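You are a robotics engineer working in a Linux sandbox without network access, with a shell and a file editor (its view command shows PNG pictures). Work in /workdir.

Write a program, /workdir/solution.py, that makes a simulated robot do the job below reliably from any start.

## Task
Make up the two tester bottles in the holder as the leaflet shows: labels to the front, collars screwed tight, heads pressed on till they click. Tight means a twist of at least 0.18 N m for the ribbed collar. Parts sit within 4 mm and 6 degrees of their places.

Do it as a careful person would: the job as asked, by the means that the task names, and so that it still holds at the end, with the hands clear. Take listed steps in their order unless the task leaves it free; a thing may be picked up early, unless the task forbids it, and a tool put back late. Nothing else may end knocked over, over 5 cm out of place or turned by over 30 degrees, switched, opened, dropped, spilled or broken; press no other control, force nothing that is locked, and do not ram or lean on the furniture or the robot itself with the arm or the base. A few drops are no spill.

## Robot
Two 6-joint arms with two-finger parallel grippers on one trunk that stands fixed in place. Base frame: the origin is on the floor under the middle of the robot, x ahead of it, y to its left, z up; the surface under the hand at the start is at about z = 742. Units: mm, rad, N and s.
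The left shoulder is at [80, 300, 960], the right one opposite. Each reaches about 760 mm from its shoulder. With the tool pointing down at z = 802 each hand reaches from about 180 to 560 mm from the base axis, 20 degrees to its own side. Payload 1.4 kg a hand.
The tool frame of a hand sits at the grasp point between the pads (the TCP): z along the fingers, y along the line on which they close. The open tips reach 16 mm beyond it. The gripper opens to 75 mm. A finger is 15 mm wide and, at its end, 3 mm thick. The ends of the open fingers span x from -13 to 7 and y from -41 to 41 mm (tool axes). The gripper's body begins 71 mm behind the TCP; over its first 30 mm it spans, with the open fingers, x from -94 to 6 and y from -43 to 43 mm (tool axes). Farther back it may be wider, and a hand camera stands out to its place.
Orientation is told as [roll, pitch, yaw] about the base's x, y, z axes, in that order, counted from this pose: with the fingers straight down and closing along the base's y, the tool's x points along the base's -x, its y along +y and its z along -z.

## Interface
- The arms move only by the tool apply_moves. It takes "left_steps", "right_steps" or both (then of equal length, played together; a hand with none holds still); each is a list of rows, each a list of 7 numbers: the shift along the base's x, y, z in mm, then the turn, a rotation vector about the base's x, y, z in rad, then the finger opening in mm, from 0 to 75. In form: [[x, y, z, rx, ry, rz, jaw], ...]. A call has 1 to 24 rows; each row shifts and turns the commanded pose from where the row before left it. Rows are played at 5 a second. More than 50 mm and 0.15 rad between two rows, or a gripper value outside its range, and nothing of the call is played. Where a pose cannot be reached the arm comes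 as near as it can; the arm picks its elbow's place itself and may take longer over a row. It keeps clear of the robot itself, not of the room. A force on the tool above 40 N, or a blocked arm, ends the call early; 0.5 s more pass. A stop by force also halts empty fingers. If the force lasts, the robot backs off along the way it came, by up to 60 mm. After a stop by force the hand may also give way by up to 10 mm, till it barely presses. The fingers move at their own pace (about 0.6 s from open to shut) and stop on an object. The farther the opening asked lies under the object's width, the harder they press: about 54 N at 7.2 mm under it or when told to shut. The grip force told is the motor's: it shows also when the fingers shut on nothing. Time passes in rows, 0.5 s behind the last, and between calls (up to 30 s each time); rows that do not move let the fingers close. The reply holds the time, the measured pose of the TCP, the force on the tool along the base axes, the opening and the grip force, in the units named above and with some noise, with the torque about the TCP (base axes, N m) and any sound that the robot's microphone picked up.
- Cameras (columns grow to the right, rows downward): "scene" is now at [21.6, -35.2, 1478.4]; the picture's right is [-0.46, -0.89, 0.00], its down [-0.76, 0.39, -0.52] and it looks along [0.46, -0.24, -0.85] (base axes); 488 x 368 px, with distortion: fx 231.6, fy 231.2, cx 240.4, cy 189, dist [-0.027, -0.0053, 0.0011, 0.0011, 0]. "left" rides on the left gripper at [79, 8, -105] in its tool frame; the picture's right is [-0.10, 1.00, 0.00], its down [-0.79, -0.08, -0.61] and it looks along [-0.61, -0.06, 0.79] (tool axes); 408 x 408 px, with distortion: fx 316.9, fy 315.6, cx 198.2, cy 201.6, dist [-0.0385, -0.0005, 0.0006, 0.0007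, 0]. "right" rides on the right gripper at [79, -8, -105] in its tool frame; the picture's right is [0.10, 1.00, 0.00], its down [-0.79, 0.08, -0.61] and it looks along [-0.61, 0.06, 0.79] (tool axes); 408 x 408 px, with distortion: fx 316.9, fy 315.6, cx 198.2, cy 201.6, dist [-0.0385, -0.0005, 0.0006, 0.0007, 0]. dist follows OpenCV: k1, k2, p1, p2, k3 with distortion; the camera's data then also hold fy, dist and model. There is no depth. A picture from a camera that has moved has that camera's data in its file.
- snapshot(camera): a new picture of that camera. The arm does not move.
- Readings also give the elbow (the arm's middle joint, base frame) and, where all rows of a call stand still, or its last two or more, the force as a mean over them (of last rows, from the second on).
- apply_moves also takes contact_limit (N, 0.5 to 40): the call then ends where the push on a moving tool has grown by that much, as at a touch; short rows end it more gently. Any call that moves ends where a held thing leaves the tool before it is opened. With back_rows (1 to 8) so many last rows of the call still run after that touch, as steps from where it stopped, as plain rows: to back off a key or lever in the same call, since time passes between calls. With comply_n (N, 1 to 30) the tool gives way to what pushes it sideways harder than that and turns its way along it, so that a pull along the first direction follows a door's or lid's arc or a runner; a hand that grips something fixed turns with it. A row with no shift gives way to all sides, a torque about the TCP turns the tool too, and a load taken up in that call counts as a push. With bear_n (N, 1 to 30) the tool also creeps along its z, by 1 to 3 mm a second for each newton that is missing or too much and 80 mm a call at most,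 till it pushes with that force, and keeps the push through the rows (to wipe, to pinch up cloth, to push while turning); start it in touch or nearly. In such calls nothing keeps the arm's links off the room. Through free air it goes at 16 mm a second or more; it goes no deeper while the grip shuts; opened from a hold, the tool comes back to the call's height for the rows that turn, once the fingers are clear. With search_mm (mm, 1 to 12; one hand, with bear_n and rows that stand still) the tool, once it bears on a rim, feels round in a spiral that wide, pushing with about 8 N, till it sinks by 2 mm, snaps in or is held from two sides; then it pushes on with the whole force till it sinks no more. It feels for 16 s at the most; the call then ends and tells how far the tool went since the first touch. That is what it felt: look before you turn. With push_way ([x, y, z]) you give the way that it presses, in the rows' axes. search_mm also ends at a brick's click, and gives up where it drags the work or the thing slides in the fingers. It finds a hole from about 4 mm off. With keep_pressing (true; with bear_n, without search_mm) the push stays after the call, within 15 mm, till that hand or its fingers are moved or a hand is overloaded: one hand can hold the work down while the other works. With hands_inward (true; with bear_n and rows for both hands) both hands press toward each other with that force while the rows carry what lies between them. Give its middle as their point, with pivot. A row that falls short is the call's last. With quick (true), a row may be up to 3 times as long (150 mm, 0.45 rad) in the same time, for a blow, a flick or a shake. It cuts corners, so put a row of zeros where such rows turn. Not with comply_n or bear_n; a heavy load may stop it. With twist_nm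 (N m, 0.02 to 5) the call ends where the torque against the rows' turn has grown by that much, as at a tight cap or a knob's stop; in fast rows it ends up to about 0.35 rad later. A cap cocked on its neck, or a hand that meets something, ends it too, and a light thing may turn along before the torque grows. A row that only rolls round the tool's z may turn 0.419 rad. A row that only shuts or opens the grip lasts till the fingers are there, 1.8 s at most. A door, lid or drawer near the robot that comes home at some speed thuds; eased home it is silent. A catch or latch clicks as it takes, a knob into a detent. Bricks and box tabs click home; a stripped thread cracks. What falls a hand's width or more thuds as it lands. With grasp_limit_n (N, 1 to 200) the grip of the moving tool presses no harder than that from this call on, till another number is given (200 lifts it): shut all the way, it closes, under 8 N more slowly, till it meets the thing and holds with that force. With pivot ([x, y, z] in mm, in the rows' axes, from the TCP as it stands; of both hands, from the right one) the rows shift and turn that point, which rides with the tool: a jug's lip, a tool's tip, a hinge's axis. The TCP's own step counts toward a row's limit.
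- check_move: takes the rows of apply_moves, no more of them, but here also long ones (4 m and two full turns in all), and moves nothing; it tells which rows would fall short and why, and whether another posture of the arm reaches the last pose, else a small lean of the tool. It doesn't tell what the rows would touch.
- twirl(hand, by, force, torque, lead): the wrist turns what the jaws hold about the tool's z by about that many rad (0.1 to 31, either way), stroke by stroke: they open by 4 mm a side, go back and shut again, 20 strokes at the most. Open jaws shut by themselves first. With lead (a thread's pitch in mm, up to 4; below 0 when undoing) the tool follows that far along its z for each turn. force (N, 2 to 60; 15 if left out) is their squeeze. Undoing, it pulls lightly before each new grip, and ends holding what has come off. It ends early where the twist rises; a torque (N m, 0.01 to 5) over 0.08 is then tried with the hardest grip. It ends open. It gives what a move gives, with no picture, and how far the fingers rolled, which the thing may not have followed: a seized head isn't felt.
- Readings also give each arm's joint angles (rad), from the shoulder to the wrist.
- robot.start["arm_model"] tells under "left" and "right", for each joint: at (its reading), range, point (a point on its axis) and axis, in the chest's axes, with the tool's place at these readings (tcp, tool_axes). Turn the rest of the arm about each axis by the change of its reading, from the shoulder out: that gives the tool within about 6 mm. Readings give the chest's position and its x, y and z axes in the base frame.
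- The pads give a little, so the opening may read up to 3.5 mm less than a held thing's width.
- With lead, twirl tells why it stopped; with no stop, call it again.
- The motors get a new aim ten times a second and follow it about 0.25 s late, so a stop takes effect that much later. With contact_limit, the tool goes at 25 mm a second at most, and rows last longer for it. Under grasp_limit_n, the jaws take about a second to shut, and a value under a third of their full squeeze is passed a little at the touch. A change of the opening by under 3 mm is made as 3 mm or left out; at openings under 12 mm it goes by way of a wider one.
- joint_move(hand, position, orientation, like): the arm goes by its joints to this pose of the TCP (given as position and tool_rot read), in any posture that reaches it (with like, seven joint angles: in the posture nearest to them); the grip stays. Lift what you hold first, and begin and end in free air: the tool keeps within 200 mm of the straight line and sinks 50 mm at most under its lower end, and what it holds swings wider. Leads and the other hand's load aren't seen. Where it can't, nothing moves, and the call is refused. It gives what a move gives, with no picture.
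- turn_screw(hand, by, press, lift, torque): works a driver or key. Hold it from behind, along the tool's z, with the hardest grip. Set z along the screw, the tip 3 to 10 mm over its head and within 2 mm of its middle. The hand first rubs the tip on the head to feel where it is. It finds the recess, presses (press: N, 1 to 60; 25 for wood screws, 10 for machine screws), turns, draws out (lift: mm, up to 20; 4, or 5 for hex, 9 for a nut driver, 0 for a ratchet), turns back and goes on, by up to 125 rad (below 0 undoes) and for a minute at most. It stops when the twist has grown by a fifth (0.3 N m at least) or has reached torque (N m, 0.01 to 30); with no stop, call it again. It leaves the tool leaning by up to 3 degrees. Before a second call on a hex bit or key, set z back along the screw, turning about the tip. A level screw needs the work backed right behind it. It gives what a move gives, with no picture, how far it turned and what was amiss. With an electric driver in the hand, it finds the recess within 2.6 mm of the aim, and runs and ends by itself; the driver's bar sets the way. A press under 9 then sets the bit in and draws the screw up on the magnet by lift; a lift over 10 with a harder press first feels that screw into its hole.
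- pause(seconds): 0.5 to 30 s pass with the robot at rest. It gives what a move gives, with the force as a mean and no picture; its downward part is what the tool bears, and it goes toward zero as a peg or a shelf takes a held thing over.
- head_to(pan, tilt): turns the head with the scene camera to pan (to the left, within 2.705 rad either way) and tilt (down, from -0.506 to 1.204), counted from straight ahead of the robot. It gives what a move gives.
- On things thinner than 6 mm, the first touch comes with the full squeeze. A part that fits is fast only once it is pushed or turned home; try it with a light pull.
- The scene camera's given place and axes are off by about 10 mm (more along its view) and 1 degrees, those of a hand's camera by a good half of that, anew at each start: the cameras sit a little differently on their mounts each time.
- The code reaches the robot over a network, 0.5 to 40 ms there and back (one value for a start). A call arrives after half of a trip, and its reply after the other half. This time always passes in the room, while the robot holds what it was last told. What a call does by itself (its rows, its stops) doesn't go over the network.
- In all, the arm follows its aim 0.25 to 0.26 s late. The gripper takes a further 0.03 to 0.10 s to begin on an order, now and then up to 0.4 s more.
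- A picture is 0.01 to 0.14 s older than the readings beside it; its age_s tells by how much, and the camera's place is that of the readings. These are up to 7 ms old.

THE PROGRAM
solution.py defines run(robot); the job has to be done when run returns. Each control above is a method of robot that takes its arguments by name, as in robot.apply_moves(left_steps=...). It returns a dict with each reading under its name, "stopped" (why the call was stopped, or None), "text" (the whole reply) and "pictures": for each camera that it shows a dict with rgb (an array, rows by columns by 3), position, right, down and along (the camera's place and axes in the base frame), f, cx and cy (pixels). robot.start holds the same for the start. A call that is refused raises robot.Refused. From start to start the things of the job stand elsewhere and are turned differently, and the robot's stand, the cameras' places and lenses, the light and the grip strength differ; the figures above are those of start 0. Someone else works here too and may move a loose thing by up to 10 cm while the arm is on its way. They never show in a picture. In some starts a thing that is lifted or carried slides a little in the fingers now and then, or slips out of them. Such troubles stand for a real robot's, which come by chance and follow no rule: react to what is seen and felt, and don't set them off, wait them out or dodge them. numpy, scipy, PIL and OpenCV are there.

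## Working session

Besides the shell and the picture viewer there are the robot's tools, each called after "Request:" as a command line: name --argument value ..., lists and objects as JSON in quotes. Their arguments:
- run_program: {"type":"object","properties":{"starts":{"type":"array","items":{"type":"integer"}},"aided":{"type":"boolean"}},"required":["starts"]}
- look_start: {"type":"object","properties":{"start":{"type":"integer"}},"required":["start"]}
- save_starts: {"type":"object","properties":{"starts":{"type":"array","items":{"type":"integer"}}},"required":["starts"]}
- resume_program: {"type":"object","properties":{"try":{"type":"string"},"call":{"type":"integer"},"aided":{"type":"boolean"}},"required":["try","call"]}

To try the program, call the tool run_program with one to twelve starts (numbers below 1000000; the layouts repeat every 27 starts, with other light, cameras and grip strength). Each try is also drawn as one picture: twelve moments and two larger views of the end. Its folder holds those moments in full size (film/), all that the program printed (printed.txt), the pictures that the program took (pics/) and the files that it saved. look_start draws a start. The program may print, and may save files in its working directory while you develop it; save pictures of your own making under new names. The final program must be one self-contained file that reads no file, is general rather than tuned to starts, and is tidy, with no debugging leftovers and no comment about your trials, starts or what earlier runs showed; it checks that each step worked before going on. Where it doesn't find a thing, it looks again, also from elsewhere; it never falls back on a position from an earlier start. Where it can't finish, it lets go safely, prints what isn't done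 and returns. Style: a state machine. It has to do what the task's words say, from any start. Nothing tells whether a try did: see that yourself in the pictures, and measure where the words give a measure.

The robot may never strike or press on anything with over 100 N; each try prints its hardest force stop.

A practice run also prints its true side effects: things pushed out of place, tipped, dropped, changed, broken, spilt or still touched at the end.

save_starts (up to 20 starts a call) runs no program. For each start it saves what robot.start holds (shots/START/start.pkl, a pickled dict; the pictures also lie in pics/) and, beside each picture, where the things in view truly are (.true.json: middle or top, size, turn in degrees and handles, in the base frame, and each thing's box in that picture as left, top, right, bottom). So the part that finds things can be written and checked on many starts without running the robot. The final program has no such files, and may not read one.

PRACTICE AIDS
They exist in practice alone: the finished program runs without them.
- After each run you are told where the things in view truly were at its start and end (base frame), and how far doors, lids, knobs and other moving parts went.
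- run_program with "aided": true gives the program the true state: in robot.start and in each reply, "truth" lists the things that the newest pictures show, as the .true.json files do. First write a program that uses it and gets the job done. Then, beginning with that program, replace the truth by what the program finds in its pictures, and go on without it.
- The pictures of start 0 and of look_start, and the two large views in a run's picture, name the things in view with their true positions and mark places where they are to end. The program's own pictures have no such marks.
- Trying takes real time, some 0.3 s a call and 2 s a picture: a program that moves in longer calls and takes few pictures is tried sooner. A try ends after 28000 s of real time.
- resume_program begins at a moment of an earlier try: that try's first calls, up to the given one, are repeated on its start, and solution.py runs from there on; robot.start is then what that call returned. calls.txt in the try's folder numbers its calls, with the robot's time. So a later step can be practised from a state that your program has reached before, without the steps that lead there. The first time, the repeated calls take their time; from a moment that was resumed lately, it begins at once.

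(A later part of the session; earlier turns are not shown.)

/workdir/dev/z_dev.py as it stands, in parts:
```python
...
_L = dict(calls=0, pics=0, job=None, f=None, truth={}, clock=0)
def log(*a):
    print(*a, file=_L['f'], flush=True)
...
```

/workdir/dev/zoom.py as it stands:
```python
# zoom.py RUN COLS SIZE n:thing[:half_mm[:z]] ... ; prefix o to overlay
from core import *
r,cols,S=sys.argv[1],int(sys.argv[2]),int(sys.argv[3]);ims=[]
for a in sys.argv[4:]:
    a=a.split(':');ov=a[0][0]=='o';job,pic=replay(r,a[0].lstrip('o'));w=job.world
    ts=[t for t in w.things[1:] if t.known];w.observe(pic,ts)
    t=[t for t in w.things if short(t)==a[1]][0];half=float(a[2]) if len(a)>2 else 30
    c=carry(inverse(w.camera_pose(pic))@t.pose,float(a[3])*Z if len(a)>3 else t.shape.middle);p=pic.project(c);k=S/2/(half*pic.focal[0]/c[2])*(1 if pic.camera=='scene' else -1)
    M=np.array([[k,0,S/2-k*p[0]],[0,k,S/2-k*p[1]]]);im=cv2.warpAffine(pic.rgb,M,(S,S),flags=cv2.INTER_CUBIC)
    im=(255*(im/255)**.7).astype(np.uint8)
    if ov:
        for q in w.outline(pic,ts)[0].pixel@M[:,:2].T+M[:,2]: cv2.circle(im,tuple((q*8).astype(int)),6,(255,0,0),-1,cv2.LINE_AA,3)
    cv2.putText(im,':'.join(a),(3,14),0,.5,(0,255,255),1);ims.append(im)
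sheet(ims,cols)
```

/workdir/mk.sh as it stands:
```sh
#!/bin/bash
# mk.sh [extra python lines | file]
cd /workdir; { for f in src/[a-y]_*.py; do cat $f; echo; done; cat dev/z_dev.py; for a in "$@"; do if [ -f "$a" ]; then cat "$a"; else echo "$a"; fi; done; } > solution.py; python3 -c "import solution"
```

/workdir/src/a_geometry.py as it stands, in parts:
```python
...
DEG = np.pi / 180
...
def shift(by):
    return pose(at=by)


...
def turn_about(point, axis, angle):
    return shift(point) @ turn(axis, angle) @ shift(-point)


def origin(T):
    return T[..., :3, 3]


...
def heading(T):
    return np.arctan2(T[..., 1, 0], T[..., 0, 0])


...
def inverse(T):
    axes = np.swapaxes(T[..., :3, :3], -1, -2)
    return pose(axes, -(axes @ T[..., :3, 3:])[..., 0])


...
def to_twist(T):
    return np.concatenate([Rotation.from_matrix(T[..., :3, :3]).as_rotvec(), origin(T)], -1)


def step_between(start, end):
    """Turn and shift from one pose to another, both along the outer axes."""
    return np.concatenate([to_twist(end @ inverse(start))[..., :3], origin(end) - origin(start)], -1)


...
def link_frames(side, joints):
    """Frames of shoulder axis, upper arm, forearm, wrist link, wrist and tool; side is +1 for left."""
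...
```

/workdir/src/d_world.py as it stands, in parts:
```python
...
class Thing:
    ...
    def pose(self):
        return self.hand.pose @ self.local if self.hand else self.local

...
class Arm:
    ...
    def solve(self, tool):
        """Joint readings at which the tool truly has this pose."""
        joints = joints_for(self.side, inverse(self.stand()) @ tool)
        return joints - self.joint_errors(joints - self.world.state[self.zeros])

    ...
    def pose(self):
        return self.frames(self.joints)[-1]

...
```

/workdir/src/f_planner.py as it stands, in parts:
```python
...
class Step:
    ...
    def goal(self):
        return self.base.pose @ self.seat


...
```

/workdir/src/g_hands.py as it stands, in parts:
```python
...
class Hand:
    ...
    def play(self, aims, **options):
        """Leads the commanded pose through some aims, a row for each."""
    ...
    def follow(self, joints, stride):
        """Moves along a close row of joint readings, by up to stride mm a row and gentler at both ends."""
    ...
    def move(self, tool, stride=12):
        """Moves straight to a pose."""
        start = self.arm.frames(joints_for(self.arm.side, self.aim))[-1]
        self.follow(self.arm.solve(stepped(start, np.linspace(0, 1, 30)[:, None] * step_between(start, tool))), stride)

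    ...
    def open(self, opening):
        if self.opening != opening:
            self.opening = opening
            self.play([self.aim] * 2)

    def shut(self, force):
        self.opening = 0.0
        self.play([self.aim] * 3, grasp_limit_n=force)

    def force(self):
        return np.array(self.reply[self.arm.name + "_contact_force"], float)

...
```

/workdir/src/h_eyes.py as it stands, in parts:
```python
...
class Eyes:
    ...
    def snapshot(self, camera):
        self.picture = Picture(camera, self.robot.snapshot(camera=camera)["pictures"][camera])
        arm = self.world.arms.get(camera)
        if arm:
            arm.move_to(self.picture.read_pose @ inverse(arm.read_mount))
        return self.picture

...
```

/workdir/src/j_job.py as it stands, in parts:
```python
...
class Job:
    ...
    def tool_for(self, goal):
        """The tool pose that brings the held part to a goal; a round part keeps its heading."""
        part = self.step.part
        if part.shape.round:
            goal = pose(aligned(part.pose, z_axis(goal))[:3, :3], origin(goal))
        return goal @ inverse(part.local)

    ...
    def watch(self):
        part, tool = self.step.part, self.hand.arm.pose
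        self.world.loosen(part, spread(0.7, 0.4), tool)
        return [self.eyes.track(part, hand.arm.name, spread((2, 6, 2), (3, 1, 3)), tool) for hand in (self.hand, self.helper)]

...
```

```bash
cd /workdir && grep -v '^   ' runs/010_start3/log.txt | sed -E 's/ (ho|bobo|pubo|pibo|piri|pu1|co1|he[01])[0-9]+:[0-9]+//g; s/ +/ /g' | grep -v '^ p.* r ' | cut -c1-200 | head -90; grep -o "{'[^g].*" runs/010_start3/log.txt | sort | uniq -c
```

```text
 p2 l grbo181:88 grri60:63 co040:89 seat[1.1 0.2 6.9] ax[0.5 0.1] btilt0.1 inhand[-0. -0.1 6. ] a[-29.5 -0.2] T[-3.8 1.8 7.4]/1 T[-4.3 1.4 7.5]/1
ok [(-80, -5), (-70, 2), (-60, -19), (-50, -18), (-40, 6), (-30, 10), (-20, 14), (-10, 18), (0, 23), (10, 28), (20, 28), (30, 29), (40, 15), (50, 6), (60, 6), (70, 14), (80, 28)]
-20 70
S tot20 a-20 z928.5 lag[-0.9 0. -1.3] rl-0.1 F[-2.5 -2.4 1.9] M[0.03, 0.03, 0.05] g16.7
 p4 l grbo181:87 grri60:66 pu05:54 co046:83 seat[ 1.3 -0. 6.8] ax[ 0.4 -0. ] btilt0.1 inhand[ 0.3 -0.1 5.7] a[-30.4 -0.3] T[-4.3 1.7 9.1]/1 T[-5. 1.6 9.3]/1
 p4 l co044:80 seat[1.2 0.1 7. ] ax[ 0.4 -0.2] btilt0.1 inhand[0.3 0. 5.4] a[-30.3 -0.5] T[-4.5 1.8 9.3]/1 T[-5. 1.6 9.3]/1
S tot40 a50 z924.4 lag[ 0.5 -0.1 0.4] rl-0.3 F[5.8 2.1 1. ] M[-0.08, 0.0, 0.09] g16.5
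S tot60 a30 z923.6 lag[ 0.3 -0.4 0.7] rl-0.1 F[4.2 1. 2.1] M[-0.05, 0.05, 0.05] g16.3
S tot80 a10 z923.4 lag[0.1 0. 0.6] rl-0.1 F[2.3 0.7 0.4] M[-0.04, 0.08, 0.06] g16.8
S tot100 a-10 z923.8 lag[-0.1 0.8 0.2] rl-0.1 F[-2.8 -1.8 0.4] M[0.05, 0.01, 0.05] g16.5
S tot110 a-20 z923.5 lag[0.2 0.3 0.4] rl-0.0 F[-2.6 -2.9 -0.1] M[0.06, 0.01, 0.07] g16.5
 p6 l grbo179:61 grri57:34 pu02:17 co039:92 seat[-0.4 -0.8 7.2] ax[-0.7 0.4] btilt0.1 inhand[-1.6 0.1 0.9] a[-28.8 0.4] T[-4.2 1.9 10.2] T[-4. 2.6 9. ]
S tot130 a50 z922.4 lag[-0.2 -0.1 0.7] rl-0.3 F[7.3 2.3 0.7] M[0.04, 0.01, 0.08] g17.6
S tot150 a30 z923.0 lag[ 0.1 -0.2 0. ] rl-0.2 F[-0.4 -2.7 -0.6] M[0.03, -0.04, 0.11] g16.0
S tot170 a10 z923.5 lag[ 0.1 -0.1 -0.6] rl-0.1 F[5.7 2.5 0.4] M[-0.04, 0.0, 0.1] g16.7
S tot190 a-10 z922.5 lag[ 0.1 0.6 -0. ] rl-0.0 F[-1.6 -3. -1.8] M[0.03, -0.03, 0.08] g16.4
S tot200 a-20 z922.6 lag[ 0.2 1.1 -0.1] rl-0.0 F[-1.3 -2.2 -2. ] M[-0.05, 0.01, 0.09] g15.7
 p8 l grbo184:33 grri57:26 co042:82 seat[-1.9 -1.6 8.3] ax[-0.3 -0.1] btilt0.1 inhand[-2.4 -0. -1.3] a[-29.2 -0.7] T[-5.6 3.1 9.9]/1 T[-4. 2.7 7.6]/1
 p8 l co038:81 seat[-2. -1.6 8.4] ax[ 0.2 -0.3] btilt0.1 inhand[-2.4 -0.1 -1.4] a[-29.6 -1. ] T[-5.7 3.1 10. ]/1 T[-4. 2.7 7.6]/1
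S tot220 a50 z923.1 lag[-0.1 -0.9 0. ] rl-0.1 F[4.3 1.5 3.5] M[-0.03, -0.02, 0.06] g15.9
S tot240 a30 z922.6 lag[-0.2 -0.4 0.1] rl-0.1 F[2.5 1.4 2.3] M[-0.06, -0.01, 0.06] g16.1
S tot260 a10 z922.7 lag[-0.5 0.2 -0.2] rl0.1 F[4.9 2.4 0.5] M[-0.01, 0.04, 0.07] g15.8
S tot280 a-10 z922.2 lag[-0.2 0.3 -0. ] rl0.1 F[-3.3 -2.1 0.2] M[0.01, -0.06, 0.09] g16.4
S tot290 a-20 z922.2 lag[-0. 0.4 -0.1] rl-0.1 F[-3.1 -2.5 -0.2] M[0.04, -0.04, 0.05] g16.1
 p10 l grbo178:69 grri57:35 pu01:100 co040:84 seat[-0.4 -1.1 5.8] ax[-0.4 -0.3] btilt0.1 inhand[-1.3 0.1 0.8] a[-29.1 -0.4] T[-4.8 1.5 11. ] T[-4.7 2.6 10.2]
 p10 l co039:80 seat[-0.7 -1.1 5.2] ax[ 1.5 -0. ] btilt0.1 inhand[-1.1 0.2 1.5] a[-30.7 -0.6] T[-4.9 1.6 10.3] T[-4.7 2.6 10.2]
S tot310 a50 z922.1 lag[ 0.7 -0.4 -0.2] rl-0.1 F[4.2 1.5 2. ] M[-0.02, 0.0, 0.07] g16.0
S tot330 a30 z921.6 lag[ 0.1 0.2 -0.1] rl0.0 F[4.8 2.4 0.6] M[-0.08, 0.0, 0.04] g16.2
S tot350 a10 z921.2 lag[ 0.2 -0.1 -0.1] rl-0.1 F[ 1.2 0.7 -0.2] M[-0.03, 0.03, 0.07] g16.5
S tot370 a-10 z921.0 lag[ 0.3 0.5 -0.1] rl-0.0 F[ 0.2 -0.6 0.2] M[0.05, -0.04, 0.06] g16.9
S tot380 a-20 z920.6 lag[-0.4 0.2 0.1] rl-0.1 F[-2.9 -2.7 1.3] M[0.03, -0.02, 0.08] g16.2
 p12 l grbo176:85 grri58:64 pu02:35 co039:81 seat[ 0.8 -0.6 4.2] ax[ 0.5 -0.3] btilt0.1 inhand[-2.2 -0. 1. ] a[-29.6 -0.3] T[-4.6 1.1 11.9]/1 T[-4.8 1.6 11.7]
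 p12 l co035:89 seat[ 0.8 -0.5 4.1] ax[0.9 0.7] btilt0.1 inhand[-2.3 0.3 1.1] a[-30.1 0.5] T[-4.6 1.3 11.8]/1 T[-4.8 1.6 11.7]
S tot400 a50 z920.0 lag[ 0.3 0.2 -0.4] rl-0.1 F[5.6 2.3 3.8] M[-0.1, 0.01, 0.12] g17.2
S tot420 a30 z919.3 lag[-0.4 0.1 -0.1] rl0.1 F[2.3 1.3 2.3] M[-0.14, 0.04, 0.08] g17.1
S tot440 a10 z919.2 lag[-0.3 0.2 -0.3] rl-0.1 F[3.5 2.8 4.1] M[-0.13, 0.07, 0.12] g16.3
S tot460 a-10 z918.4 lag[-0.1 0.3 0.1] rl-0.3 F[ 0.7 -1.1 1.8] M[-0.04, 0.0, 0.05] g17.1
S tot470 a-20 z918.4 lag[-0.1 0.4 0.1] rl0.0 F[-2.5 -2.8 -1.2] M[0.05, -0.04, 0.06] g16.6
 p14 l grbo174:78 grri54:38 pu01:93 co036:89 seat[ 0.1 -0.9 3.7] ax[0.2 0.1] btilt0.1 inhand[-2.9 0.1 0. ] a[-29.8 -0.2] T[-4. 1.6 12.5] T[-4.4 2.4 11.8]
S tot490 a50 z917.8 lag[ 0.4 -0.7 0.6] rl-0.0 F[-1.4 -1.6 0. ] M[0.0, -0.01, 0.09] g16.6
S tot510 a30 z917.8 lag[-0. -0.4 0.3] rl-0.3 F[3.4 1.3 2.4] M[-0.08, 0.0, 0.1] g17.1
S tot530 a10 z917.2 lag[-0. -0.3 0.5] rl-0.2 F[3.2 1.6 3.9] M[-0.06, 0.04, 0.15] g16.7
S tot550 a-10 z917.2 lag[-0.1 -0.1 0.3] rl-0.2 F[-2.8 -2.1 -0.9] M[0.03, -0.05, 0.17] g17.1
S tot560 a-20 z917.1 lag[-0.3 0.4 0.4] rl-0.4 F[-3.2 -2.2 0.5] M[0.03, -0.05, 0.14] g16.5
 p16 l grbo175:80 grri52:43 pu02:97 co034:93 seat[ 1.1 -0.5 2.4] ax[ 0.5 -0.3] btilt0.1 inhand[-3.4 -0. -0.6] a[-29.6 -0.1] T[-3.2 0.9 13. ] T[-4.6 1.3 12.5]
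S tot580 a50 z918.1 lag[ 0.7 -0.6 -0.6] rl0.1 F[3.7 1.9 2.9] M[-0.04, 0.0, 0.07] g16.0
S tot600 a30 z917.7 lag[-0.5 -0.6 -0.7] rl-0.1 F[5.6 2.5 3.3] M[-0.01, 0.05, 0.1] g16.4
S tot620 a10 z917.1 lag[-0.9 -0.2 -0.5] rl-0.2 F[-0.9 -0.9 1.8] M[-0.03, -0.01, 0.12] g16.7
S tot640 a-10 z917.0 lag[-0.9 -0. -0.5] rl-0.2 F[-2.5 -2.2 1. ] M[0.06, -0.07, 0.13] g16.7
S tot650 a-20 z916.9 lag[-0.7 0.1 -0.5] rl-0.2 F[-1.4 -2.3 0.1] M[0.0, 0.04, 0.19] g16.0
 p18 l grbo175:80 grri55:64 pu03:30 co040:92 seat[ 0.6 -0.8 1.9] ax[ 0.1 -0.3] btilt0.1 inhand[-1.9 -0. -0.5] a[-29.7 -0.1] T[-2.6 1.5 13.4] T[-3.5 1.2 12.6]
S tot670 a50 z916.1 lag[0.6 0.6 0.2] rl0.3 F[6.8 3.3 1.5] M[-0.11, 0.0, 0.02] g16.9
S tot690 a30 z915.4 lag[-0.2 -0. 0.4] rl-0.0 F[3.7 0.9 2.6] M[0.01, 0.07, 0.05] g16.9
S tot710 a10 z915.5 lag[-0.5 -0.2 0.1] rl0.2 F[4.4 3.3 2.5] M[-0.05, 0.08, 0.06] g16.6
S tot730 a-10 z915.0 lag[-0.3 0.2 0.3] rl0.0 F[-0.9 -0.3 -0.4] M[-0.02, 0.02, 0.08] g16.2
S tot740 a-20 z915.3 lag[-0.6 -0.3 0. ] rl0.1 F[4.7 3.2 3.7] M[-0.02, 0.09, 0.01] g16.4
 p20 l grbo175:84 grri49:51 pu04:52 co037:88 seat[ 1.3 -1.7 1.4] ax[0.4 0.6] btilt0.1 inhand[-3.3 -0.9 -1.7] a[-29.9 0.7] T[-2.9 -0.4 13.2] T[-4.5 1.1 12.8]
S tot760 a50 z915.8 lag[ 0.4 -0.5 -0.2] rl-0.3 F[6.4 2.6 1.9] M[0.04, -0.01, 0.04] g16.8
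S tot780 a30 z914.7 lag[-0.8 -0.6 0.2] rl-0.2 F[2.7 0.4 4.4] M[-0.01, -0.03, 0.05] g15.9
S tot800 a10 z915.0 lag[-1.3 -0.1 -0.2] rl-0.1 F[2. 1.2 3.3] M[-0.06, -0.01, 0.04] g16.2
S tot820 a-10 z915.1 lag[-0.4 0.3 -0.4] rl0.0 F[3.7 2.1 2.4] M[-0.07, 0.02, 0.08] g16.7
S tot830 a-20 z915.2 lag[-0.6 0.1 -0.5] rl0.0 F[3.4 3.2 2.5] M[-0.09, 0.05, 0.08] g16.5
 p22 l grbo175:83 grri53:62 pu03:41 co041:88 seat[ 0.5 -0.8 1.8] ax[0.1 0.5] btilt0.1 inhand[-2.9 -0.4 -2. ] a[-29.6 0.7] T[-2.5 0.2 13. ] T[-3.3 0.8 12.2]
S tot850 a50 z914.0 lag[ 0.3 -0.1 0.9] rl0.1 F[3.8 1.7 2. ] M[0.02, -0.01, 0.02] g16.1
S tot870 a30 z914.2 lag[0.8 0.8 0.5] rl0.0 F[5. 2.1 0.3] M[-0.03, 0.02, 0.07] g15.9
S tot890 a10 z914.2 lag[-0.1 0.6 0.2] rl0.1 F[5.7 2.6 1.2] M[-0.01, 0.07, 0.1] g16.0
S tot910 a-10 z914.0 lag[0.9 0.7 0.2] rl0.0 F[4. 2.8 0.3] M[-0.02, 0.07, 0.02] g15.9
S tot920 a-20 z914.5 lag[ 0.6 0.2 -0.2] rl0.1 F[-1.3 -0.7 -0.8] M[0.03, -0.05, 0.01] g16.0
 p24 l grbo174:83 grri51:55 pu03:9 co037:85 seat[-0.8 -0.5 2.2] ax[-0. 0.7] btilt0.1 inhand[-4. -0.5 -2.4] a[-29.5 0.4] T[-3.5 0.2 12.7] T[-2.9 0.5 11.5]
 p24 l co035:89 seat[-0.7 -0.3 2.2] ax[-0.1 0.4] btilt0.1 inhand[-4.1 -0.4 -2.3] a[-29.3 0.1] T[-3.4 0.3 12.7] T[-2.9 0.5 11.5]
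S tot940 a50 z915.6 lag[ 0.2 0.1 -0.3] rl-0.2 F[6.3 2.2 2.7] M[-0.08, 0.04, 0.05] g16.1
S tot960 a30 z915.2 lag[-0.2 -0.5 -0.3] rl-0.1 F[5.3 2.3 2.1] M[0.0, 0.07, 0.07] g16.9
S tot980 a10 z914.5 lag[-0.7 -0.5 -0. ] rl0.1 F[-1.7 -1. 2.4] M[-0.01, -0.02, 0.02] g16.6
S tot1000 a-10 z914.5 lag[-0.2 -0.4 -0.2] rl0.1 F[2.3 0.2 3. ] M[0.0, 0.05, 0.07] g17.0
S tot1010 a-20 z914.3 lag[-0.2 -0.2 -0.1] rl-0.0 F[-4.6 -4. 0. ] M[0.08, -0.01, 0.08] g16.7
 p26 l grbo175:84 grri47:54 pu03:10 co037:91 seat[ 0.4 -0.3 2. ] ax[ 0.3 -0.1] btilt0.1 inhand[-4.1 -1.5 -2. ] a[-30. -0.1] T[-3.1 0. 12.1] T[-3.8 0.3 11.1]
clock: 523.6
left_position: [343.9, 40.2, 979.0]
left_tool_rot: [-0.045, -0.851, -0.544]
left_contact_force: [-0.1, -1.0, 0.8]
left_mean force: [-0.28, 0.16, 0.31]
left_moment: [0.06, 0.01, -0.01]
left_finger_gap: 75.0
left_finger_force: 0.0
left_joint angles: [0.78, -0.126, 0.0, 2.14, 0.281, 1.702, 0.155]
left_elbow: [51.0, 309.1, 1222.1]
right_position: [443.1, -35.4, 913.5]
right_tool_rot: [0.028, -0.538, 1.796]
right_contact_force: [1.6, 0.2, 0.9]
right_mean force: [-0.28, -0.1, -0.12]
```

```bash
cd /workdir && grep grasp_limit runs/010_start3/log.txt | awk '{print $1,$NF}' | tr '\n' ' '; sed -n 1,12p runs/010_start3/log.txt | cut -c1-200; tail -8 runs/010_start3/log.txt; cd dev; python3 zoom.py 010 6 250 1:grbo:40:160 5:grbo:40:160 9:grbo:40:160 13:grbo:40:160 17:grbo:40:160 25:grbo:40:160 2:grbo:40:160 6:grbo:40:160 10:grbo:40:160 14:grbo:40:160 18:grbo:40:160 26:grbo:40:160
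```

```text
c298 g30.4/16.1 c308 g31.3/16.6 c318 g30.1/16.6 c328 g31.3/15.4 c338 g30.1/16.6 c348 g31.3/16.3 c358 g30.3/16.7 c368 g35.9/16.7 c378 g34.4/16.5 c388 g36.0/15.9 c398 g34.4/16.7 c408 g35.5/16.2    c287 t346 r n3 d[-0.4  0.6 -7.9] r[-0.2 -0.1 -0.2] j0  -> [444.7 -33.6 972.2] F[3.4 2.6 1.8] M[-0.06, 0.08, -0.01] g31.3/16.4  
   c288 t348 r n7 d[  0.   -0.  -25.1] r[-0.  -0.   0.1] j0  -> [444.7 -34.  946.3] F[-4.1 -2.4 -1.2] M[-0.03, 0.02, -0.02] g31.3/16.8  
   c289 t349 r n4 d[ -0.1   0.1 -14.8] r[-0.1  0.   0. ] j0  -> [445.5 -35.  933.1] F[0.3 0.9 1.5] M[0.02, 0.03, -0.02] g31.3/16.7  
   c290 t350 r n3 d[-0.3  0.4 -5.4] r[-0.1  0.  -0.1] j0  -> [445.4 -33.1 928.9] F[3.  0.6 5.4] M[-0.07, 0.14, 0.04] g31.3/16.4  
      lag [-0.7 -0.8 -2.1] [-0.1  5.1 -2.2  6.3  1.9  1.7]
  p1 r ho45:83 bobo138:59 grbo226:87 pibo18:96 grri112:64 piri25:79 pu064:92 co0122:88 seat[1.6 0.6 6.6] ax[ 0.3 -0. ] btilt0.1 inhand[-0.4 -0.1  6.5] a[-29.3  -0.1] T[-3.3  2.1  7.1]/1 T[-4.3  1.4  7
  p2 l ho260:85 pubo305:63 grbo181:88 pibo159:91 grri60:63 piri43:84 pu118:51 co040:89 co150:88 he020:68 he12:100 seat[1.1 0.2 6.9] ax[0.5 0.1] btilt0.1 inhand[-0.  -0.1  6. ] a[-29.5  -0.2] T[-3.8  1
ok [(-80, -5), (-70, 2), (-60, -19), (-50, -18), (-40, 6), (-30, 10), (-20, 14), (-10, 18), (0, 23), (10, 28), (20, 28), (30, 29), (40, 15), (50, 6), (60, 6), (70, 14), (80, 28)]
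-20 70
   c293 t352 r n5 d[-0.3  1.3 -0.8] r[  0.   -0.9 -20. ] j0  -> [445.9 -32.4 928.5] F[-2.5 -2.4  1.9] M[0.03, 0.03, 0.05] g31.3/16.7  
      lag [-1.3  0.  -1.9] [ 0.5  4.9 -2.8  7.6 -1.9  5.5]
S tot20 a-20 z928.5 lag[-0.9  0.  -1.3] rl-0.1 F[-2.5 -2.4  1.9] M[0.03, 0.03, 0.05] g16.7
right_finger_force: 16.2
right_joint angles: [0.504, 0.712, 0.0, 1.127, 1.168, 1.047, -1.264]
right_elbow: [229.0, -207.1, 1160.0]
right joints allow a turn about the tool's z of: [3.491, -0.698]
chest position: [-0.1, 0.0, 960.1]
chest axes: [[1.0, 0.0, 0.0], [0.0, 1.0, 0.0], [0.0, 0.0, 1.0]]
head pan, tilt: [-0.002, 1.0]
end calls408 pics26 cpu16
```

View /tmp/m.png

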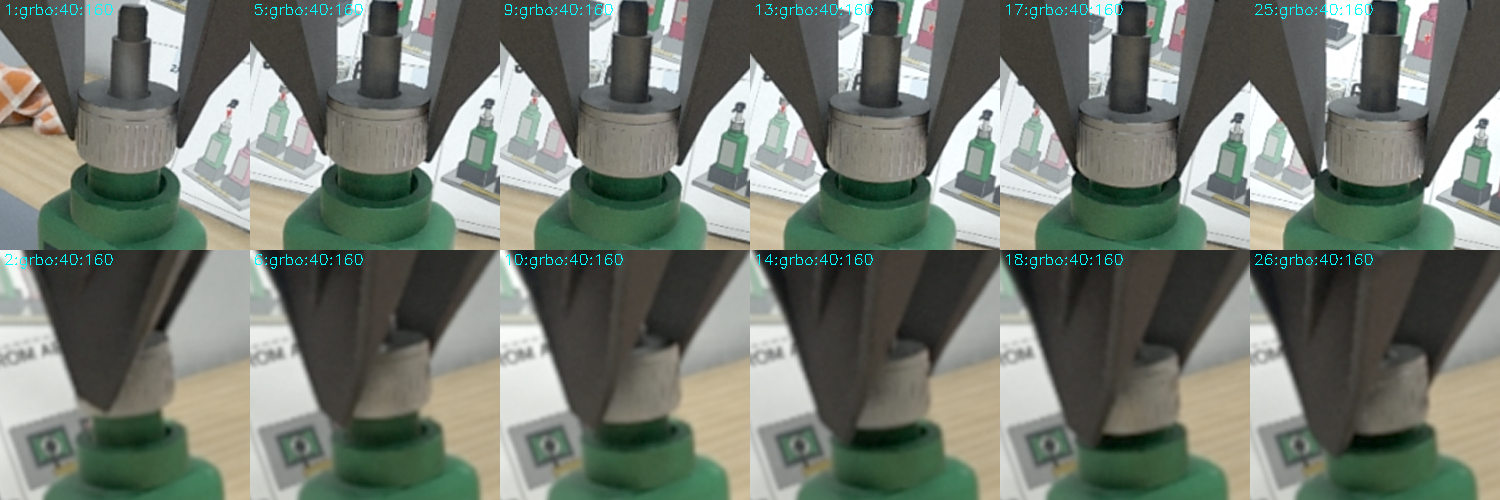

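```bash
cd /workdir && cat > dev/e5.py <<'E'
RESUME='/workdir/runs/009_start3/st/c286_INSERT.job'
def EXPERIMENT(job):
    st,h,w=job.step,job.hand,job.world;arm=h.arm
    for z in (50,25,10,6):
        h.move(job.tool_for(st.goal@shift(z*Z)),5)
    base=job.tool_for(st.goal@shift(6*Z));c=origin(st.goal)
    lo,hi=-20,70
    cur=0;tot=0;dz=0
    def go(a0,a1,z0,z1,stride):
        h.follow(arm.solve(np.array([shift(z*Z)@turn_about(c,Z,a*DEG)@base for a,z in zip(np.linspace(a0,a1,20),np.linspace(z0,z1,20))])),stride)
    for k,f in enumerate([20]*7+[12,20,30,45,200,200,20]):
        while cur>lo:
            nx=max(cur-(15 if tot>500 else 90),lo);nz=dz-3*(cur-nx)/360*(tot<700)
            go(cur,nx,dz,nz,30);tot+=cur-nx;cur=nx;dz=nz
            log(f'S tot{tot} a{cur} z{origin(arm.read_pose)[2]:.1f} lag{origin(h.aim)-origin(arm.read_pose)} rl{step_between(arm.read_pose,h.aim)[2]/DEG:.1f} Fz{h.force()[2]} M{h.reply["right_moment"][2]} g{arm.gap}/{h.reply["right_finger_force"]}')
        if k>5: job.watch();log('yaw',heading(st.base.pose)/DEG,[(x['name'][:8],x['yaw'],x['centre'][2]) for x in _L['truth'] if abs(x['centre'][1]+33)<10 or 'holder' in x['name']])
        h.open(48)
        go(cur,hi,dz,dz+2.5*(k==0),45);dz+=2.5*(k==0);cur=hi;h.shut(f)
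E
./mk.sh dev/e5.py
```

```text
(no output)
```

Request:
resume_program --try "009_start3" --call 286 --aided true

```text
start 3: the program ran to its end; ended at 509 s after 95 calls; force stops 0; side effects: tester pump1 is still touched; picture: runs/011_start3/film.png
truly, at the start (base frame, mm): green bottle middle [513.0, 99.0, 837.0], turned -90.0 degrees; green neck ring middle [457.0, 159.0, 763.0], turned 156.0 degrees; pump middle [523.0, -308.0, 862.0], turned -90.0 degrees; pink bottle middle [513.0, 199.0, 837.0], turned -90.0 degrees; pink neck ring middle [415.0, 93.0, 763.0], turned -1.0 degrees; ribbed collar middle [435.0, -264.0, 767.0], turned -90.0 degrees; pump head middle [422.0, -366.0, 768.0], turned -90.0 degrees; ribbed collar middle [435.0, -316.0, 767.0], turned -90.0 degrees; pump head middle [421.0, -416.0, 768.0], turned -90.0 degrees; pump board middle [475.0, -343.0, 833.0], turned -90.0 degrees; bottle board middle [473.0, 149.0, 753.0], turned -90.0 degrees; bottle holder middle [443.0, -83.0, 775.0], turned -89.0 degrees; orange towel middle [667.0, 377.0, 775.0], its own corners [[717.0, 260.0, 750.0], [622.0, 385.0, 752.0], [707.0, 418.0, 786.0], [704.0, 301.0, 791.0]], 17% lying open; teal t-shirt middle [704.0, -541.0, 777.0], its own corners (two of the hem, then the upper outer ends) [[768.0, -558.0, 750.0], [737.0, -471.0, 750.0], [706.0, -445.0, 750.0], [750.0, -622.0, 750.0]], the middle of its top edge [604.0, -523.0, 751.0], 20% lying open; tester leaflet middle [751.0, -16.0, 881.0], turned -90.0 degrees
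truly, at the end (base frame, mm): green bottle middle [444.0, -35.0, 842.0], turned -89.0 degrees; green neck ring middle [440.0, -37.0, 896.0], turned 133.0 degrees; pump middle [442.0, -36.0, 867.0], turned -35.0 degrees; pink bottle middle [449.0, -133.0, 841.0], turned -88.0 degrees; pink neck ring middle [448.0, -132.0, 895.0], turned -30.0 degrees; pump middle [448.0, -132.0, 866.0], turned -59.0 degrees; ribbed collar middle [435.0, -264.0, 767.0], turned -90.0 degrees; pump head middle [422.0, -366.0, 768.0], turned -90.0 degrees; ribbed collar middle [440.0, -37.0, 917.0], turned -145.0 degrees; pump head middle [421.0, -416.0, 768.0], turned -90.0 degrees; bottle holder middle [443.0, -83.0, 775.0], turned -89.0 degrees; bottle board middle [473.0, 149.0, 753.0], turned -90.0 degrees; tester leaflet middle [751.0, -16.0, 881.0], turned -90.0 degrees; pump board middle [475.0, -343.0, 833.0], turned -90.0 degrees
^^^^^^^^^^^^^^^^^^^^^^^^^^^^^^^^^^^^
  File "solution.py", line 1712, in g
    r = f(self, *a, **k); after(self, r, *a, **k); return r
  File "solution.py", line 1295, in play
    raise Trouble(f"the {self.arm.name} arm {self.reply['stopped'] or 'fell short'}")
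<run_path>.Trouble: the right arm stopped in row 4 (right hand): the held thing left the tool; the commanded pose is now the measured one
```

```bash
cd /workdir && grep -E "^(S|yaw|!!|Trace)|\{'[^g]" runs/011_start3/log.txt | sed -E 's/ +/ /g' | cut -c1-260 | head -90
```

```text
S tot20 a-20 z928.8 lag[-0.4 0. -0.8] rl-0.2 Fz0.8 M0.04 g31.3/16.3
S tot110 a-20 z929.1 lag[-0.7 -0.1 0.3] rl-0.2 Fz0.1 M0.07 g30.4/16.4
S tot200 a-20 z928.8 lag[-0.4 -0. -0. ] rl-0.5 Fz-0.2 M0.06 g31.3/16.7
S tot290 a-20 z927.4 lag[0. 0.1 0.4] rl-0.3 Fz-0.7 M0.15 g30.3/16.3
S tot380 a-20 z927.6 lag[-0.3 0.2 -0.2] rl-0.2 Fz0.2 M0.04 g31.5/15.6
S tot470 a-20 z926.1 lag[-0.4 -0.4 0.3] rl-0.3 Fz-0.5 M0.05 g30.1/16.6
S tot560 a-20 z926.3 lag[-0.5 0.1 -0.4] rl-0.1 Fz0.2 M0.05 g31.5/16.0
yaw 0.4932753465550156 [('green bo', -91.0, 841.0), ('green ne', 130.0, 895.0), ('pump', -54.0, 866.0), ('ribbed c', 34.0, 917.0), ('bottle h', -89.0, 775.0)]
S tot575 a55 z925.2 lag[ 1.1 -0.5 0.5] rl-0.3 Fz1.8 M0.06 g30.1/17.0
S tot590 a40 z925.8 lag[ 0.3 0.1 -0.1] rl-0.1 Fz-0.5 M0.02 g30.1/16.7
S tot605 a25 z924.9 lag[ 0.2 -0.4 0.3] rl-0.1 Fz-0.6 M0.06 g30.1/16.7
S tot620 a10 z924.6 lag[-0.2 -0. 0.4] rl-0.3 Fz0.3 M0.06 g30.1/16.3
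S tot635 a-5 z924.4 lag[-0.1 -0.4 0.4] rl-0.2 Fz2.5 M0.1 g30.1/16.5
S tot650 a-20 z925.8 lag[-0.2 -0.3 -0.6] rl0.1 Fz1.4 M0.07 g30.1/16.4
yaw 0.49195842806506546 [('green bo', -91.0, 843.0), ('green ne', 130.0, 897.0), ('pump', -54.0, 868.0), ('ribbed c', -56.0, 919.0), ('bottle h', -89.0, 775.0)]
S tot665 a55 z927.1 lag[-0.1 -0.6 -1.2] rl-0.3 Fz4.0 M0.08 g31.6/8.0
S tot680 a40 z926.3 lag[-0.2 -0.9 -0.9] rl0.0 Fz5.0 M0.1 g31.6/8.1
S tot695 a25 z926.1 lag[-0.4 -0.5 -1. ] rl-0.2 Fz4.1 M0.06 g31.6/7.6
S tot710 a10 z925.6 lag[-0.8 -0.2 -0.8] rl-0.0 Fz3.2 M0.05 g31.6/8.0
S tot725 a-5 z925.6 lag[-1.1 0. -0.8] rl-0.1 Fz2.8 M0.07 g31.6/7.8
S tot740 a-20 z925.3 lag[ 0.2 0.3 -0.6] rl-0.4 Fz0.8 M0.16 g31.6/6.5
yaw 0.4716334392297204 [('green bo', -91.0, 841.0), ('green ne', 130.0, 895.0), ('pump', -55.0, 866.0), ('ribbed c', -140.0, 916.0), ('bottle h', -89.0, 775.0)]
S tot755 a55 z922.8 lag[0.7 0.1 1.4] rl-0.9 Fz1.3 M0.3 g31.3/18.8
S tot770 a40 z922.3 lag[1.9 1.5 2.3] rl-0.6 Fz1.5 M0.26 g31.0/16.8
S tot785 a25 z922.2 lag[1.7 1.9 2.3] rl-1.4 Fz1.6 M0.39 g30.4/17.7
S tot800 a10 z922.8 lag[0.3 0.8 1.1] rl-1.4 Fz0.9 M0.51 g31.3/21.5
S tot815 a-5 z924.5 lag[ 0.4 0.1 -0.1] rl0.4 Fz-2.7 M0.11 g30.0/15.8
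S tot830 a-20 z924.3 lag[0.2 0.4 0.1] rl-0.6 Fz-3.3 M0.45 g31.0/22.1
yaw 0.4802018589268508 [('green bo', -91.0, 843.0), ('green ne', 129.0, 897.0), ('pump', -56.0, 868.0), ('ribbed c', -152.0, 918.0), ('bottle h', -89.0, 775.0)]
S tot845 a55 z924.8 lag[ 0.8 -0.3 -0.1] rl-1.2 Fz2.8 M0.47 g30.4/27.2
S tot860 a40 z924.8 lag[ 0.4 0. -0.3] rl-0.9 Fz6.0 M0.52 g31.0/30.8
S tot875 a25 z924.1 lag[0.7 0.2 0.1] rl-0.5 Fz-0.3 M0.45 g31.0/30.9
S tot890 a10 z924.0 lag[0.3 0.4 0.1] rl1.0 Fz1.5 M0.05 g30.4/28.0
S tot905 a-5 z924.2 lag[ 1.4 1.1 -0. ] rl-0.4 Fz0.6 M0.38 g30.1/26.4
S tot920 a-20 z924.7 lag[ 0.7 0.2 -0.4] rl-1.2 Fz-0.3 M0.66 g31.0/31.4
yaw 0.48485952148420297 [('green bo', -91.0, 841.0), ('green ne', 125.0, 895.0), ('pump', -57.0, 866.0), ('ribbed c', 174.0, 916.0), ('bottle h', -89.0, 775.0)]
S tot935 a55 z924.5 lag[0.6 0.2 0.2] rl-0.6 Fz3.0 M0.43 g31.0/44.7
S tot950 a40 z924.4 lag[0.4 0.2 0.1] rl-0.4 Fz1.7 M0.35 g31.0/44.4
S tot965 a25 z924.1 lag[0.6 0.2 0.2] rl-0.9 Fz3.4 M0.54 g31.0/44.3
S tot980 a10 z923.6 lag[1.2 0.7 0.5] rl-0.3 Fz3.9 M0.54 g30.0/38.6
S tot995 a-5 z924.3 lag[ 0.5 0.1 -0. ] rl-1.2 Fz7.1 M0.75 g30.9/43.9
S tot1010 a-20 z923.6 lag[1.2 0.3 0.5] rl0.6 Fz0.5 M0.28 g30.4/41.5
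yaw 0.5032595758194481 [('green bo', -91.0, 841.0), ('green ne', 125.0, 895.0), ('pump', -50.0, 865.0), ('ribbed c', 153.0, 915.0), ('bottle h', -89.0, 775.0)]
S tot1025 a55 z923.8 lag[0.4 1. 0.6] rl-1.0 Fz4.3 M0.96 g30.4/55.9
S tot1040 a40 z923.7 lag[-0.7 -1.2 0.6] rl0.2 Fz0.7 M0.48 g30.8/55.5
S tot1055 a25 z923.5 lag[-0.9 -1.4 0.6] rl-1.1 Fz-0.1 M0.96 g29.8/54.3
S tot1070 a10 z924.2 lag[-5.5 -4. 0. ] rl0.2 Fz-0.1 M0.56 g30.1/55.9
S tot1085 a-5 z925.0 lag[-6.9 -4.6 -0.8] rl0.5 Fz0.3 M0.61 g28.9/50.2
!! Trouble the right arm stopped in row 4 (right hand): the held thing left the tool; the commanded pose is now the measured one
Traceback (most recent call last):
```

```bash
cd /workdir && grep -B8 '^!!' runs/011_start3/log.txt | sed -E 's/ +/ /g' | cut -c1-300; grep -n "grasp_limit_n': 12" runs/011_start3/log.txt | cut -c1-80; cat > dev/e5.py <<'E'
RESUME='/workdir/runs/009_start3/st/c286_INSERT.job'
def EXPERIMENT(job):
    st,h,w=job.step,job.hand,job.world;arm=h.arm
    for z in (50,25,10,6):
        h.move(job.tool_for(st.goal@shift(z*Z)),5)
    base=job.tool_for(st.goal@shift(6*Z));c=origin(st.goal)
    lo,hi=-20,70
    cur=0;tot=0;dz=0
    def go(a0,a1,z0,z1,stride):
        h.follow(arm.solve(np.array([shift(z*Z)@turn_about(c,Z,a*DEG)@base for a,z in zip(np.linspace(a0,a1,20),np.linspace(z0,z1,20))])),stride)
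    def tr():
        job.eyes.snapshot('left');return [(x['yaw'],x['centre'][2]) for x in _L['truth'] if abs(x['centre'][1]+33)<10 and x['name'][:7] in('green b','ribbed ')]
    for k,f in enumerate([20]*7+[200,200,20]):
        if k==7: lo=25
        if k==8: lo=-20
        while cur>lo:
            nx=max(cur-(5 if tot>690 else 90),lo);nz=dz-3*(cur-nx)/360*(tot<700)
            go(cur,nx,dz-.5,nz-1,30);tot+=cur-nx;cur=nx;dz=nz
            log(f'S tot{tot} a{cur} lag{origin(h.aim)-origin(arm.read_pose)} rl{step_between(arm.read_pose,h.aim)[2]/DEG:.1f} Fz{h.force()[2]} M{h.reply["right_moment"][2]} g{arm.gap}/{h.reply["right_finger_force"]}',tr() if tot>690 else '')
        h.open(48);log('S open',tr())
        if k==9: break
        go(cur,hi,dz,dz+1.5*(k==0),45);dz+=1.5*(k==0);cur=hi;h.shut(f)
E
./mk.sh dev/e5.py
```

```text
S tot1055 a25 z923.5 lag[-0.9 -1.4 0.6] rl-1.1 Fz-0.1 M0.96 g29.8/54.3
 c379 t506 r n4 d[-0.6 0.2 0.1] r[ -0.3 0.2 -15.5] j0 -> [451.1 -30.4 924.2] F[ 1.7 -0.5 -0.1] M[0.1, 0.04, 0.56] g30.1/55.9 
 lag [-5.5 -4. 0. ] [ 0.1 -6.5 1.9 28.4 1.1 -4.7]
S tot1070 a10 z924.2 lag[-5.5 -4. 0. ] rl0.2 Fz-0.1 M0.56 g30.1/55.9
 c380 t507 r n4 d[-0. 0.8 -0. ] r[ -0.2 -0. -15. ] j0 -> [452.5 -29. 925. ] F[3.9 0.9 0.3] M[0.06, 0.1, 0.61] g28.9/50.2 
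 lag [-6.9 -4.6 -0.8] [-0.7 -7.1 4. 32.2 -4.8 -8.3]
S tot1085 a-5 z925.0 lag[-6.9 -4.6 -0.8] rl0.5 Fz0.3 M0.61 g28.9/50.2
 c381 t509 r n4 d[0.2 0.7 0. ] r[ -0.2 -0. -15. ] j0 -> [461.9 -30.3 931.2] F[ 1.3 -0.3 -0.2] M[0.0, 0.1, 0.04] g2.5/56.0 stopped in row 4 (right hand): the held thing left the tool; the commanded pose is now the measured one 
!! Trouble the right arm stopped in row 4 (right hand): the held thing left the tool; the commanded pose is now the measured one
63:   c331 t440 r n3 d[0. 0. 0.] r[0. 0. 0.] j0 {'grasp_limit_n': 12} -> [446.8 
```

Request:
resume_program --try "009_start3" --call 286 --aided true

```text
start 3: the program ran to its end; ended at 459 s after 88 calls; force stops 0; side effects: none; picture: runs/012_start3/film.png
truly, at the start (base frame, mm): green bottle middle [513.0, 99.0, 837.0], turned -90.0 degrees; green neck ring middle [457.0, 159.0, 763.0], turned 156.0 degrees; pump middle [523.0, -308.0, 862.0], turned -90.0 degrees; pink bottle middle [513.0, 199.0, 837.0], turned -90.0 degrees; pink neck ring middle [415.0, 93.0, 763.0], turned -1.0 degrees; ribbed collar middle [435.0, -264.0, 767.0], turned -90.0 degrees; pump head middle [422.0, -366.0, 768.0], turned -90.0 degrees; ribbed collar middle [435.0, -316.0, 767.0], turned -90.0 degrees; pump head middle [421.0, -416.0, 768.0], turned -90.0 degrees; pump board middle [475.0, -343.0, 833.0], turned -90.0 degrees; bottle board middle [473.0, 149.0, 753.0], turned -90.0 degrees; bottle holder middle [443.0, -83.0, 775.0], turned -89.0 degrees; orange towel middle [667.0, 377.0, 775.0], its own corners [[717.0, 260.0, 750.0], [622.0, 385.0, 752.0], [707.0, 418.0, 786.0], [704.0, 301.0, 791.0]], 17% lying open; teal t-shirt middle [704.0, -541.0, 777.0],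 its own corners (two of the hem, then the upper outer ends) [[768.0, -558.0, 750.0], [737.0, -471.0, 750.0], [706.0, -445.0, 750.0], [750.0, -622.0, 750.0]], the middle of its top edge [604.0, -523.0, 751.0], 20% lying open; tester leaflet middle [751.0, -16.0, 881.0], turned -90.0 degrees
truly, at the end (base frame, mm): green bottle middle [446.0, -33.0, 841.0], turned -90.0 degrees; green neck ring middle [446.0, -32.0, 895.0], turned 130.0 degrees; pump middle [447.0, -33.0, 866.0], turned -57.0 degrees; pink bottle middle [449.0, -133.0, 841.0], turned -88.0 degrees; pink neck ring middle [448.0, -132.0, 895.0], turned -30.0 degrees; pump middle [448.0, -132.0, 866.0], turned -59.0 degrees; ribbed collar middle [435.0, -264.0, 767.0], turned -90.0 degrees; pump head middle [422.0, -366.0, 768.0], turned -90.0 degrees; ribbed collar middle [447.0, -33.0, 916.0], turned 173.0 degrees; pump head middle [421.0, -416.0, 768.0], turned -90.0 degrees; bottle holder middle [443.0, -83.0, 775.0], turned -89.0 degrees; bottle board middle [473.0, 149.0, 753.0], turned -90.0 degrees; tester leaflet middle [751.0, -16.0, 881.0], turned -90.0 degrees; pump board middle [475.0, -343.0, 833.0], turned -90.0 degrees
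```

```bash
cd /workdir && grep -E "^(S|yaw|!!|Trace)|\{'[^g]" runs/012_start3/log.txt | sed -E 's/ +/ /g' | cut -c1-260 | head -90
```

```text
S tot20 a-20 lag[-0.3 0.2 -1.4] rl-0.3 Fz4.0 M0.05 g31.3/16.3 
S open [(-90.0, 841.0), (-150.0, 922.0)]
S tot110 a-20 lag[-0.7 -0. 0.6] rl-0.3 Fz0.1 M0.04 g30.4/16.2 
S open [(-91.0, 841.0), (121.0, 921.0)]
S tot200 a-20 lag[-0.3 -0.4 -0.2] rl-0.2 Fz1.0 M0.07 g31.3/16.5 
S open [(-91.0, 841.0), (31.0, 920.0)]
S tot290 a-20 lag[-0.1 0.1 0.3] rl-0.5 Fz0.1 M0.03 g30.3/16.1 
S open [(-91.0, 841.0), (-57.0, 919.0)]
S tot380 a-20 lag[-0.6 0.2 -0.6] rl-0.2 Fz-0.6 M0.1 g31.5/16.2 
S open [(-91.0, 841.0), (-146.0, 919.0)]
S tot470 a-20 lag[-0.8 -0.3 -0.7] rl-0.1 Fz1.2 M0.1 g30.1/16.7 
S open [(-91.0, 841.0), (124.0, 918.0)]
S tot560 a-20 lag[-0.8 0. -0.7] rl-0.2 Fz-0.5 M0.1 g31.3/16.5 
S open [(-91.0, 841.0), (35.0, 917.0)]
S tot605 a25 lag[-0.1 -0.1 -0.8] rl-0.3 Fz1.5 M0.08 g30.1/17.0 
S open [(-91.0, 841.0), (-10.0, 917.0)]
S tot695 a-20 lag[0. 0.4 0. ] rl-0.1 Fz0.9 M0.04 g30.4/56.2 [(-91.0, 841.0), (-100.0, 916.0)]
S open [(-91.0, 841.0), (-100.0, 916.0)]
S tot700 a65 lag[ 0.8 -0.8 -0.9] rl-0.2 Fz4.0 M0.08 g30.8/55.5 [(-90.0, 841.0), (-104.0, 916.0)]
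S tot705 a60 lag[ 0.4 -0.9 -0.9] rl-0.2 Fz4.5 M0.05 g30.8/56.1 [(-90.0, 841.0), (-109.0, 916.0)]
S tot710 a55 lag[ 0. -0.9 -0.7] rl-0.2 Fz5.2 M0.07 g30.8/55.9 [(-90.0, 841.0), (-114.0, 916.0)]
S tot715 a50 lag[-0.2 -0.7 -0.5] rl-0.1 Fz4.5 M0.05 g30.8/55.7 [(-90.0, 841.0), (-119.0, 916.0)]
S tot720 a45 lag[ 0. -0.7 -0.7] rl-0.1 Fz4.5 M0.05 g30.8/55.4 [(-90.0, 841.0), (-124.0, 916.0)]
S tot725 a40 lag[-0. -0.3 -0.7] rl0.0 Fz5.5 M0.05 g30.8/55.7 [(-91.0, 841.0), (-129.0, 916.0)]
S tot730 a35 lag[-0.5 -1. -0.2] rl-0.1 Fz4.9 M0.06 g30.8/55.1 [(-91.0, 841.0), (-134.0, 916.0)]
S tot735 a30 lag[-0.9 -0.8 -0.3] rl-0.3 Fz3.3 M0.16 g30.8/55.3 [(-90.0, 841.0), (-139.0, 916.0)]
S tot740 a25 lag[-1. -0.8 -0.2] rl-0.3 Fz3.6 M0.17 g30.8/55.3 [(-91.0, 841.0), (-144.0, 916.0)]
S tot745 a20 lag[-1.3 -0.7 -0.6] rl-0.2 Fz3.8 M0.2 g30.8/55.4 [(-90.0, 841.0), (-149.0, 916.0)]
S tot750 a15 lag[-1.5 -0.8 -0.3] rl-0.1 Fz3.3 M0.06 g30.8/55.1 [(-90.0, 841.0), (-154.0, 916.0)]
S tot755 a10 lag[-1.4 -0.3 -0.1] rl0.2 Fz0.6 M0.09 g30.8/56.3 [(-90.0, 841.0), (-160.0, 915.0)]
S tot760 a5 lag[-1.5 -0.2 -0. ] rl0.1 Fz5.8 M0.06 g30.8/55.9 [(-90.0, 841.0), (-165.0, 915.0)]
S tot765 a0 lag[-0.9 -0.3 -0.2] rl0.1 Fz4.1 M0.1 g30.8/55.2 [(-90.0, 841.0), (-170.0, 915.0)]
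S tot770 a-5 lag[-1.4 -0. -0. ] rl-0.2 Fz3.4 M0.14 g30.8/55.8 [(-90.0, 840.0), (-174.0, 915.0)]
S tot775 a-10 lag[-1.3 0.8 0.1] rl-0.1 Fz4.4 M0.06 g30.8/55.5 [(-91.0, 840.0), (-179.0, 915.0)]
S tot780 a-15 lag[-0.7 0.2 -0.2] rl-1.3 Fz1.2 M0.47 g30.8/55.5 [(-91.0, 841.0), (178.0, 915.0)]
S tot785 a-20 lag[-0.5 0.6 0.1] rl-1.1 Fz8.3 M0.47 g30.8/55.5 [(-91.0, 840.0), (172.0, 915.0)]
S open [(-90.0, 841.0), (173.0, 916.0)]
```

```bash
cd /workdir && cat > dev/e5.py <<'E'
RESUME='/workdir/runs/009_start3/st/c286_INSERT.job'
def EXPERIMENT(job):
    st,h,w=job.step,job.hand,job.world;arm=h.arm
    for z in (50,25,10,6):
        h.move(job.tool_for(st.goal@shift(z*Z)),5)
    base=job.tool_for(st.goal@shift(6*Z));c=origin(st.goal)
    lo,hi=-20,70
    cur=0;tot=0;dz=0
    def go(a0,a1,z0,z1,deg,**o):
        n=int(abs(a1-a0)/deg)+2
        J=arm.solve(np.array([shift(z*Z)@turn_about(c,Z,a*DEG)@base for a,z in zip(np.linspace(a0,a1,n),np.linspace(z0,z1,n))]))
        h.play(link_frames(arm.side,J[1:])[-1],**o)
    def tr():
        job.eyes.snapshot('left');return [(x['yaw'],x['centre'][2]) for x in _L['truth'] if abs(x['centre'][1]+33)<10 and x['name'][:7] in('green b','ribbed ')]
    TH=[.12,.12,.18,.18,.25,.25,.3,.3,.4,.5]
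    for k in range(20):
        try: go(cur,lo,dz-.5,dz-1-.75*(tot<700),4,twist_nm=TH[0]);s=''
        except Trouble as e: s=TH.pop(0)
        now=to_twist(arm.pose@inverse(base))[2]/DEG;tot+=cur-now;dz-=(cur-now)/120;cur=now
        log(f'S tot{tot:.0f} a{cur:.0f} Fz{h.force()[2]} M{h.reply["right_moment"][2]} g{arm.gap}/{h.reply["right_finger_force"]}',s,tr())
        h.open(48);log('S open',tr())
        if not TH: break
        go(cur,hi,dz,dz+1.5*(k==0),8);dz+=1.5*(k==0);cur=hi;h.shut(35)
E
./mk.sh dev/e5.py
```

```text
(no output)
```

Request:
resume_program --try "009_start3" --call 286 --aided true

```text
start 3: the program ran to its end; ended at 496 s after 110 calls; force stops 0; side effects: none; picture: runs/013_start3/film.png
truly, at the start (base frame, mm): green bottle middle [513.0, 99.0, 837.0], turned -90.0 degrees; green neck ring middle [457.0, 159.0, 763.0], turned 156.0 degrees; pump middle [523.0, -308.0, 862.0], turned -90.0 degrees; pink bottle middle [513.0, 199.0, 837.0], turned -90.0 degrees; pink neck ring middle [415.0, 93.0, 763.0], turned -1.0 degrees; ribbed collar middle [435.0, -264.0, 767.0], turned -90.0 degrees; pump head middle [422.0, -366.0, 768.0], turned -90.0 degrees; ribbed collar middle [435.0, -316.0, 767.0], turned -90.0 degrees; pump head middle [421.0, -416.0, 768.0], turned -90.0 degrees; pump board middle [475.0, -343.0, 833.0], turned -90.0 degrees; bottle board middle [473.0, 149.0, 753.0], turned -90.0 degrees; bottle holder middle [443.0, -83.0, 775.0], turned -89.0 degrees; orange towel middle [667.0, 377.0, 775.0], its own corners [[717.0, 260.0, 750.0], [622.0, 385.0, 752.0], [707.0, 418.0, 786.0], [704.0, 301.0, 791.0]], 17% lying open; teal t-shirt middle [704.0, -541.0, 777.0], its own corners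 (two of the hem, then the upper outer ends) [[768.0, -558.0, 750.0], [737.0, -471.0, 750.0], [706.0, -445.0, 750.0], [750.0, -622.0, 750.0]], the middle of its top edge [604.0, -523.0, 751.0], 20% lying open; tester leaflet middle [751.0, -16.0, 881.0], turned -90.0 degrees
truly, at the end (base frame, mm): green bottle middle [447.0, -33.0, 841.0], turned -88.0 degrees; green neck ring middle [446.0, -33.0, 895.0], turned 117.0 degrees; pump middle [447.0, -33.0, 866.0], turned -39.0 degrees; pink bottle middle [449.0, -133.0, 841.0], turned -88.0 degrees; pink neck ring middle [448.0, -132.0, 895.0], turned -30.0 degrees; pump middle [448.0, -132.0, 866.0], turned -59.0 degrees; ribbed collar middle [435.0, -264.0, 767.0], turned -90.0 degrees; pump head middle [422.0, -366.0, 768.0], turned -90.0 degrees; ribbed collar middle [447.0, -33.0, 916.0], turned -159.0 degrees; pump head middle [421.0, -416.0, 768.0], turned -90.0 degrees; bottle holder middle [443.0, -83.0, 775.0], turned -89.0 degrees; bottle board middle [473.0, 149.0, 753.0], turned -90.0 degrees; tester leaflet middle [751.0, -16.0, 881.0], turned -90.0 degrees; pump board middle [475.0, -343.0, 833.0], turned -90.0 degrees
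```

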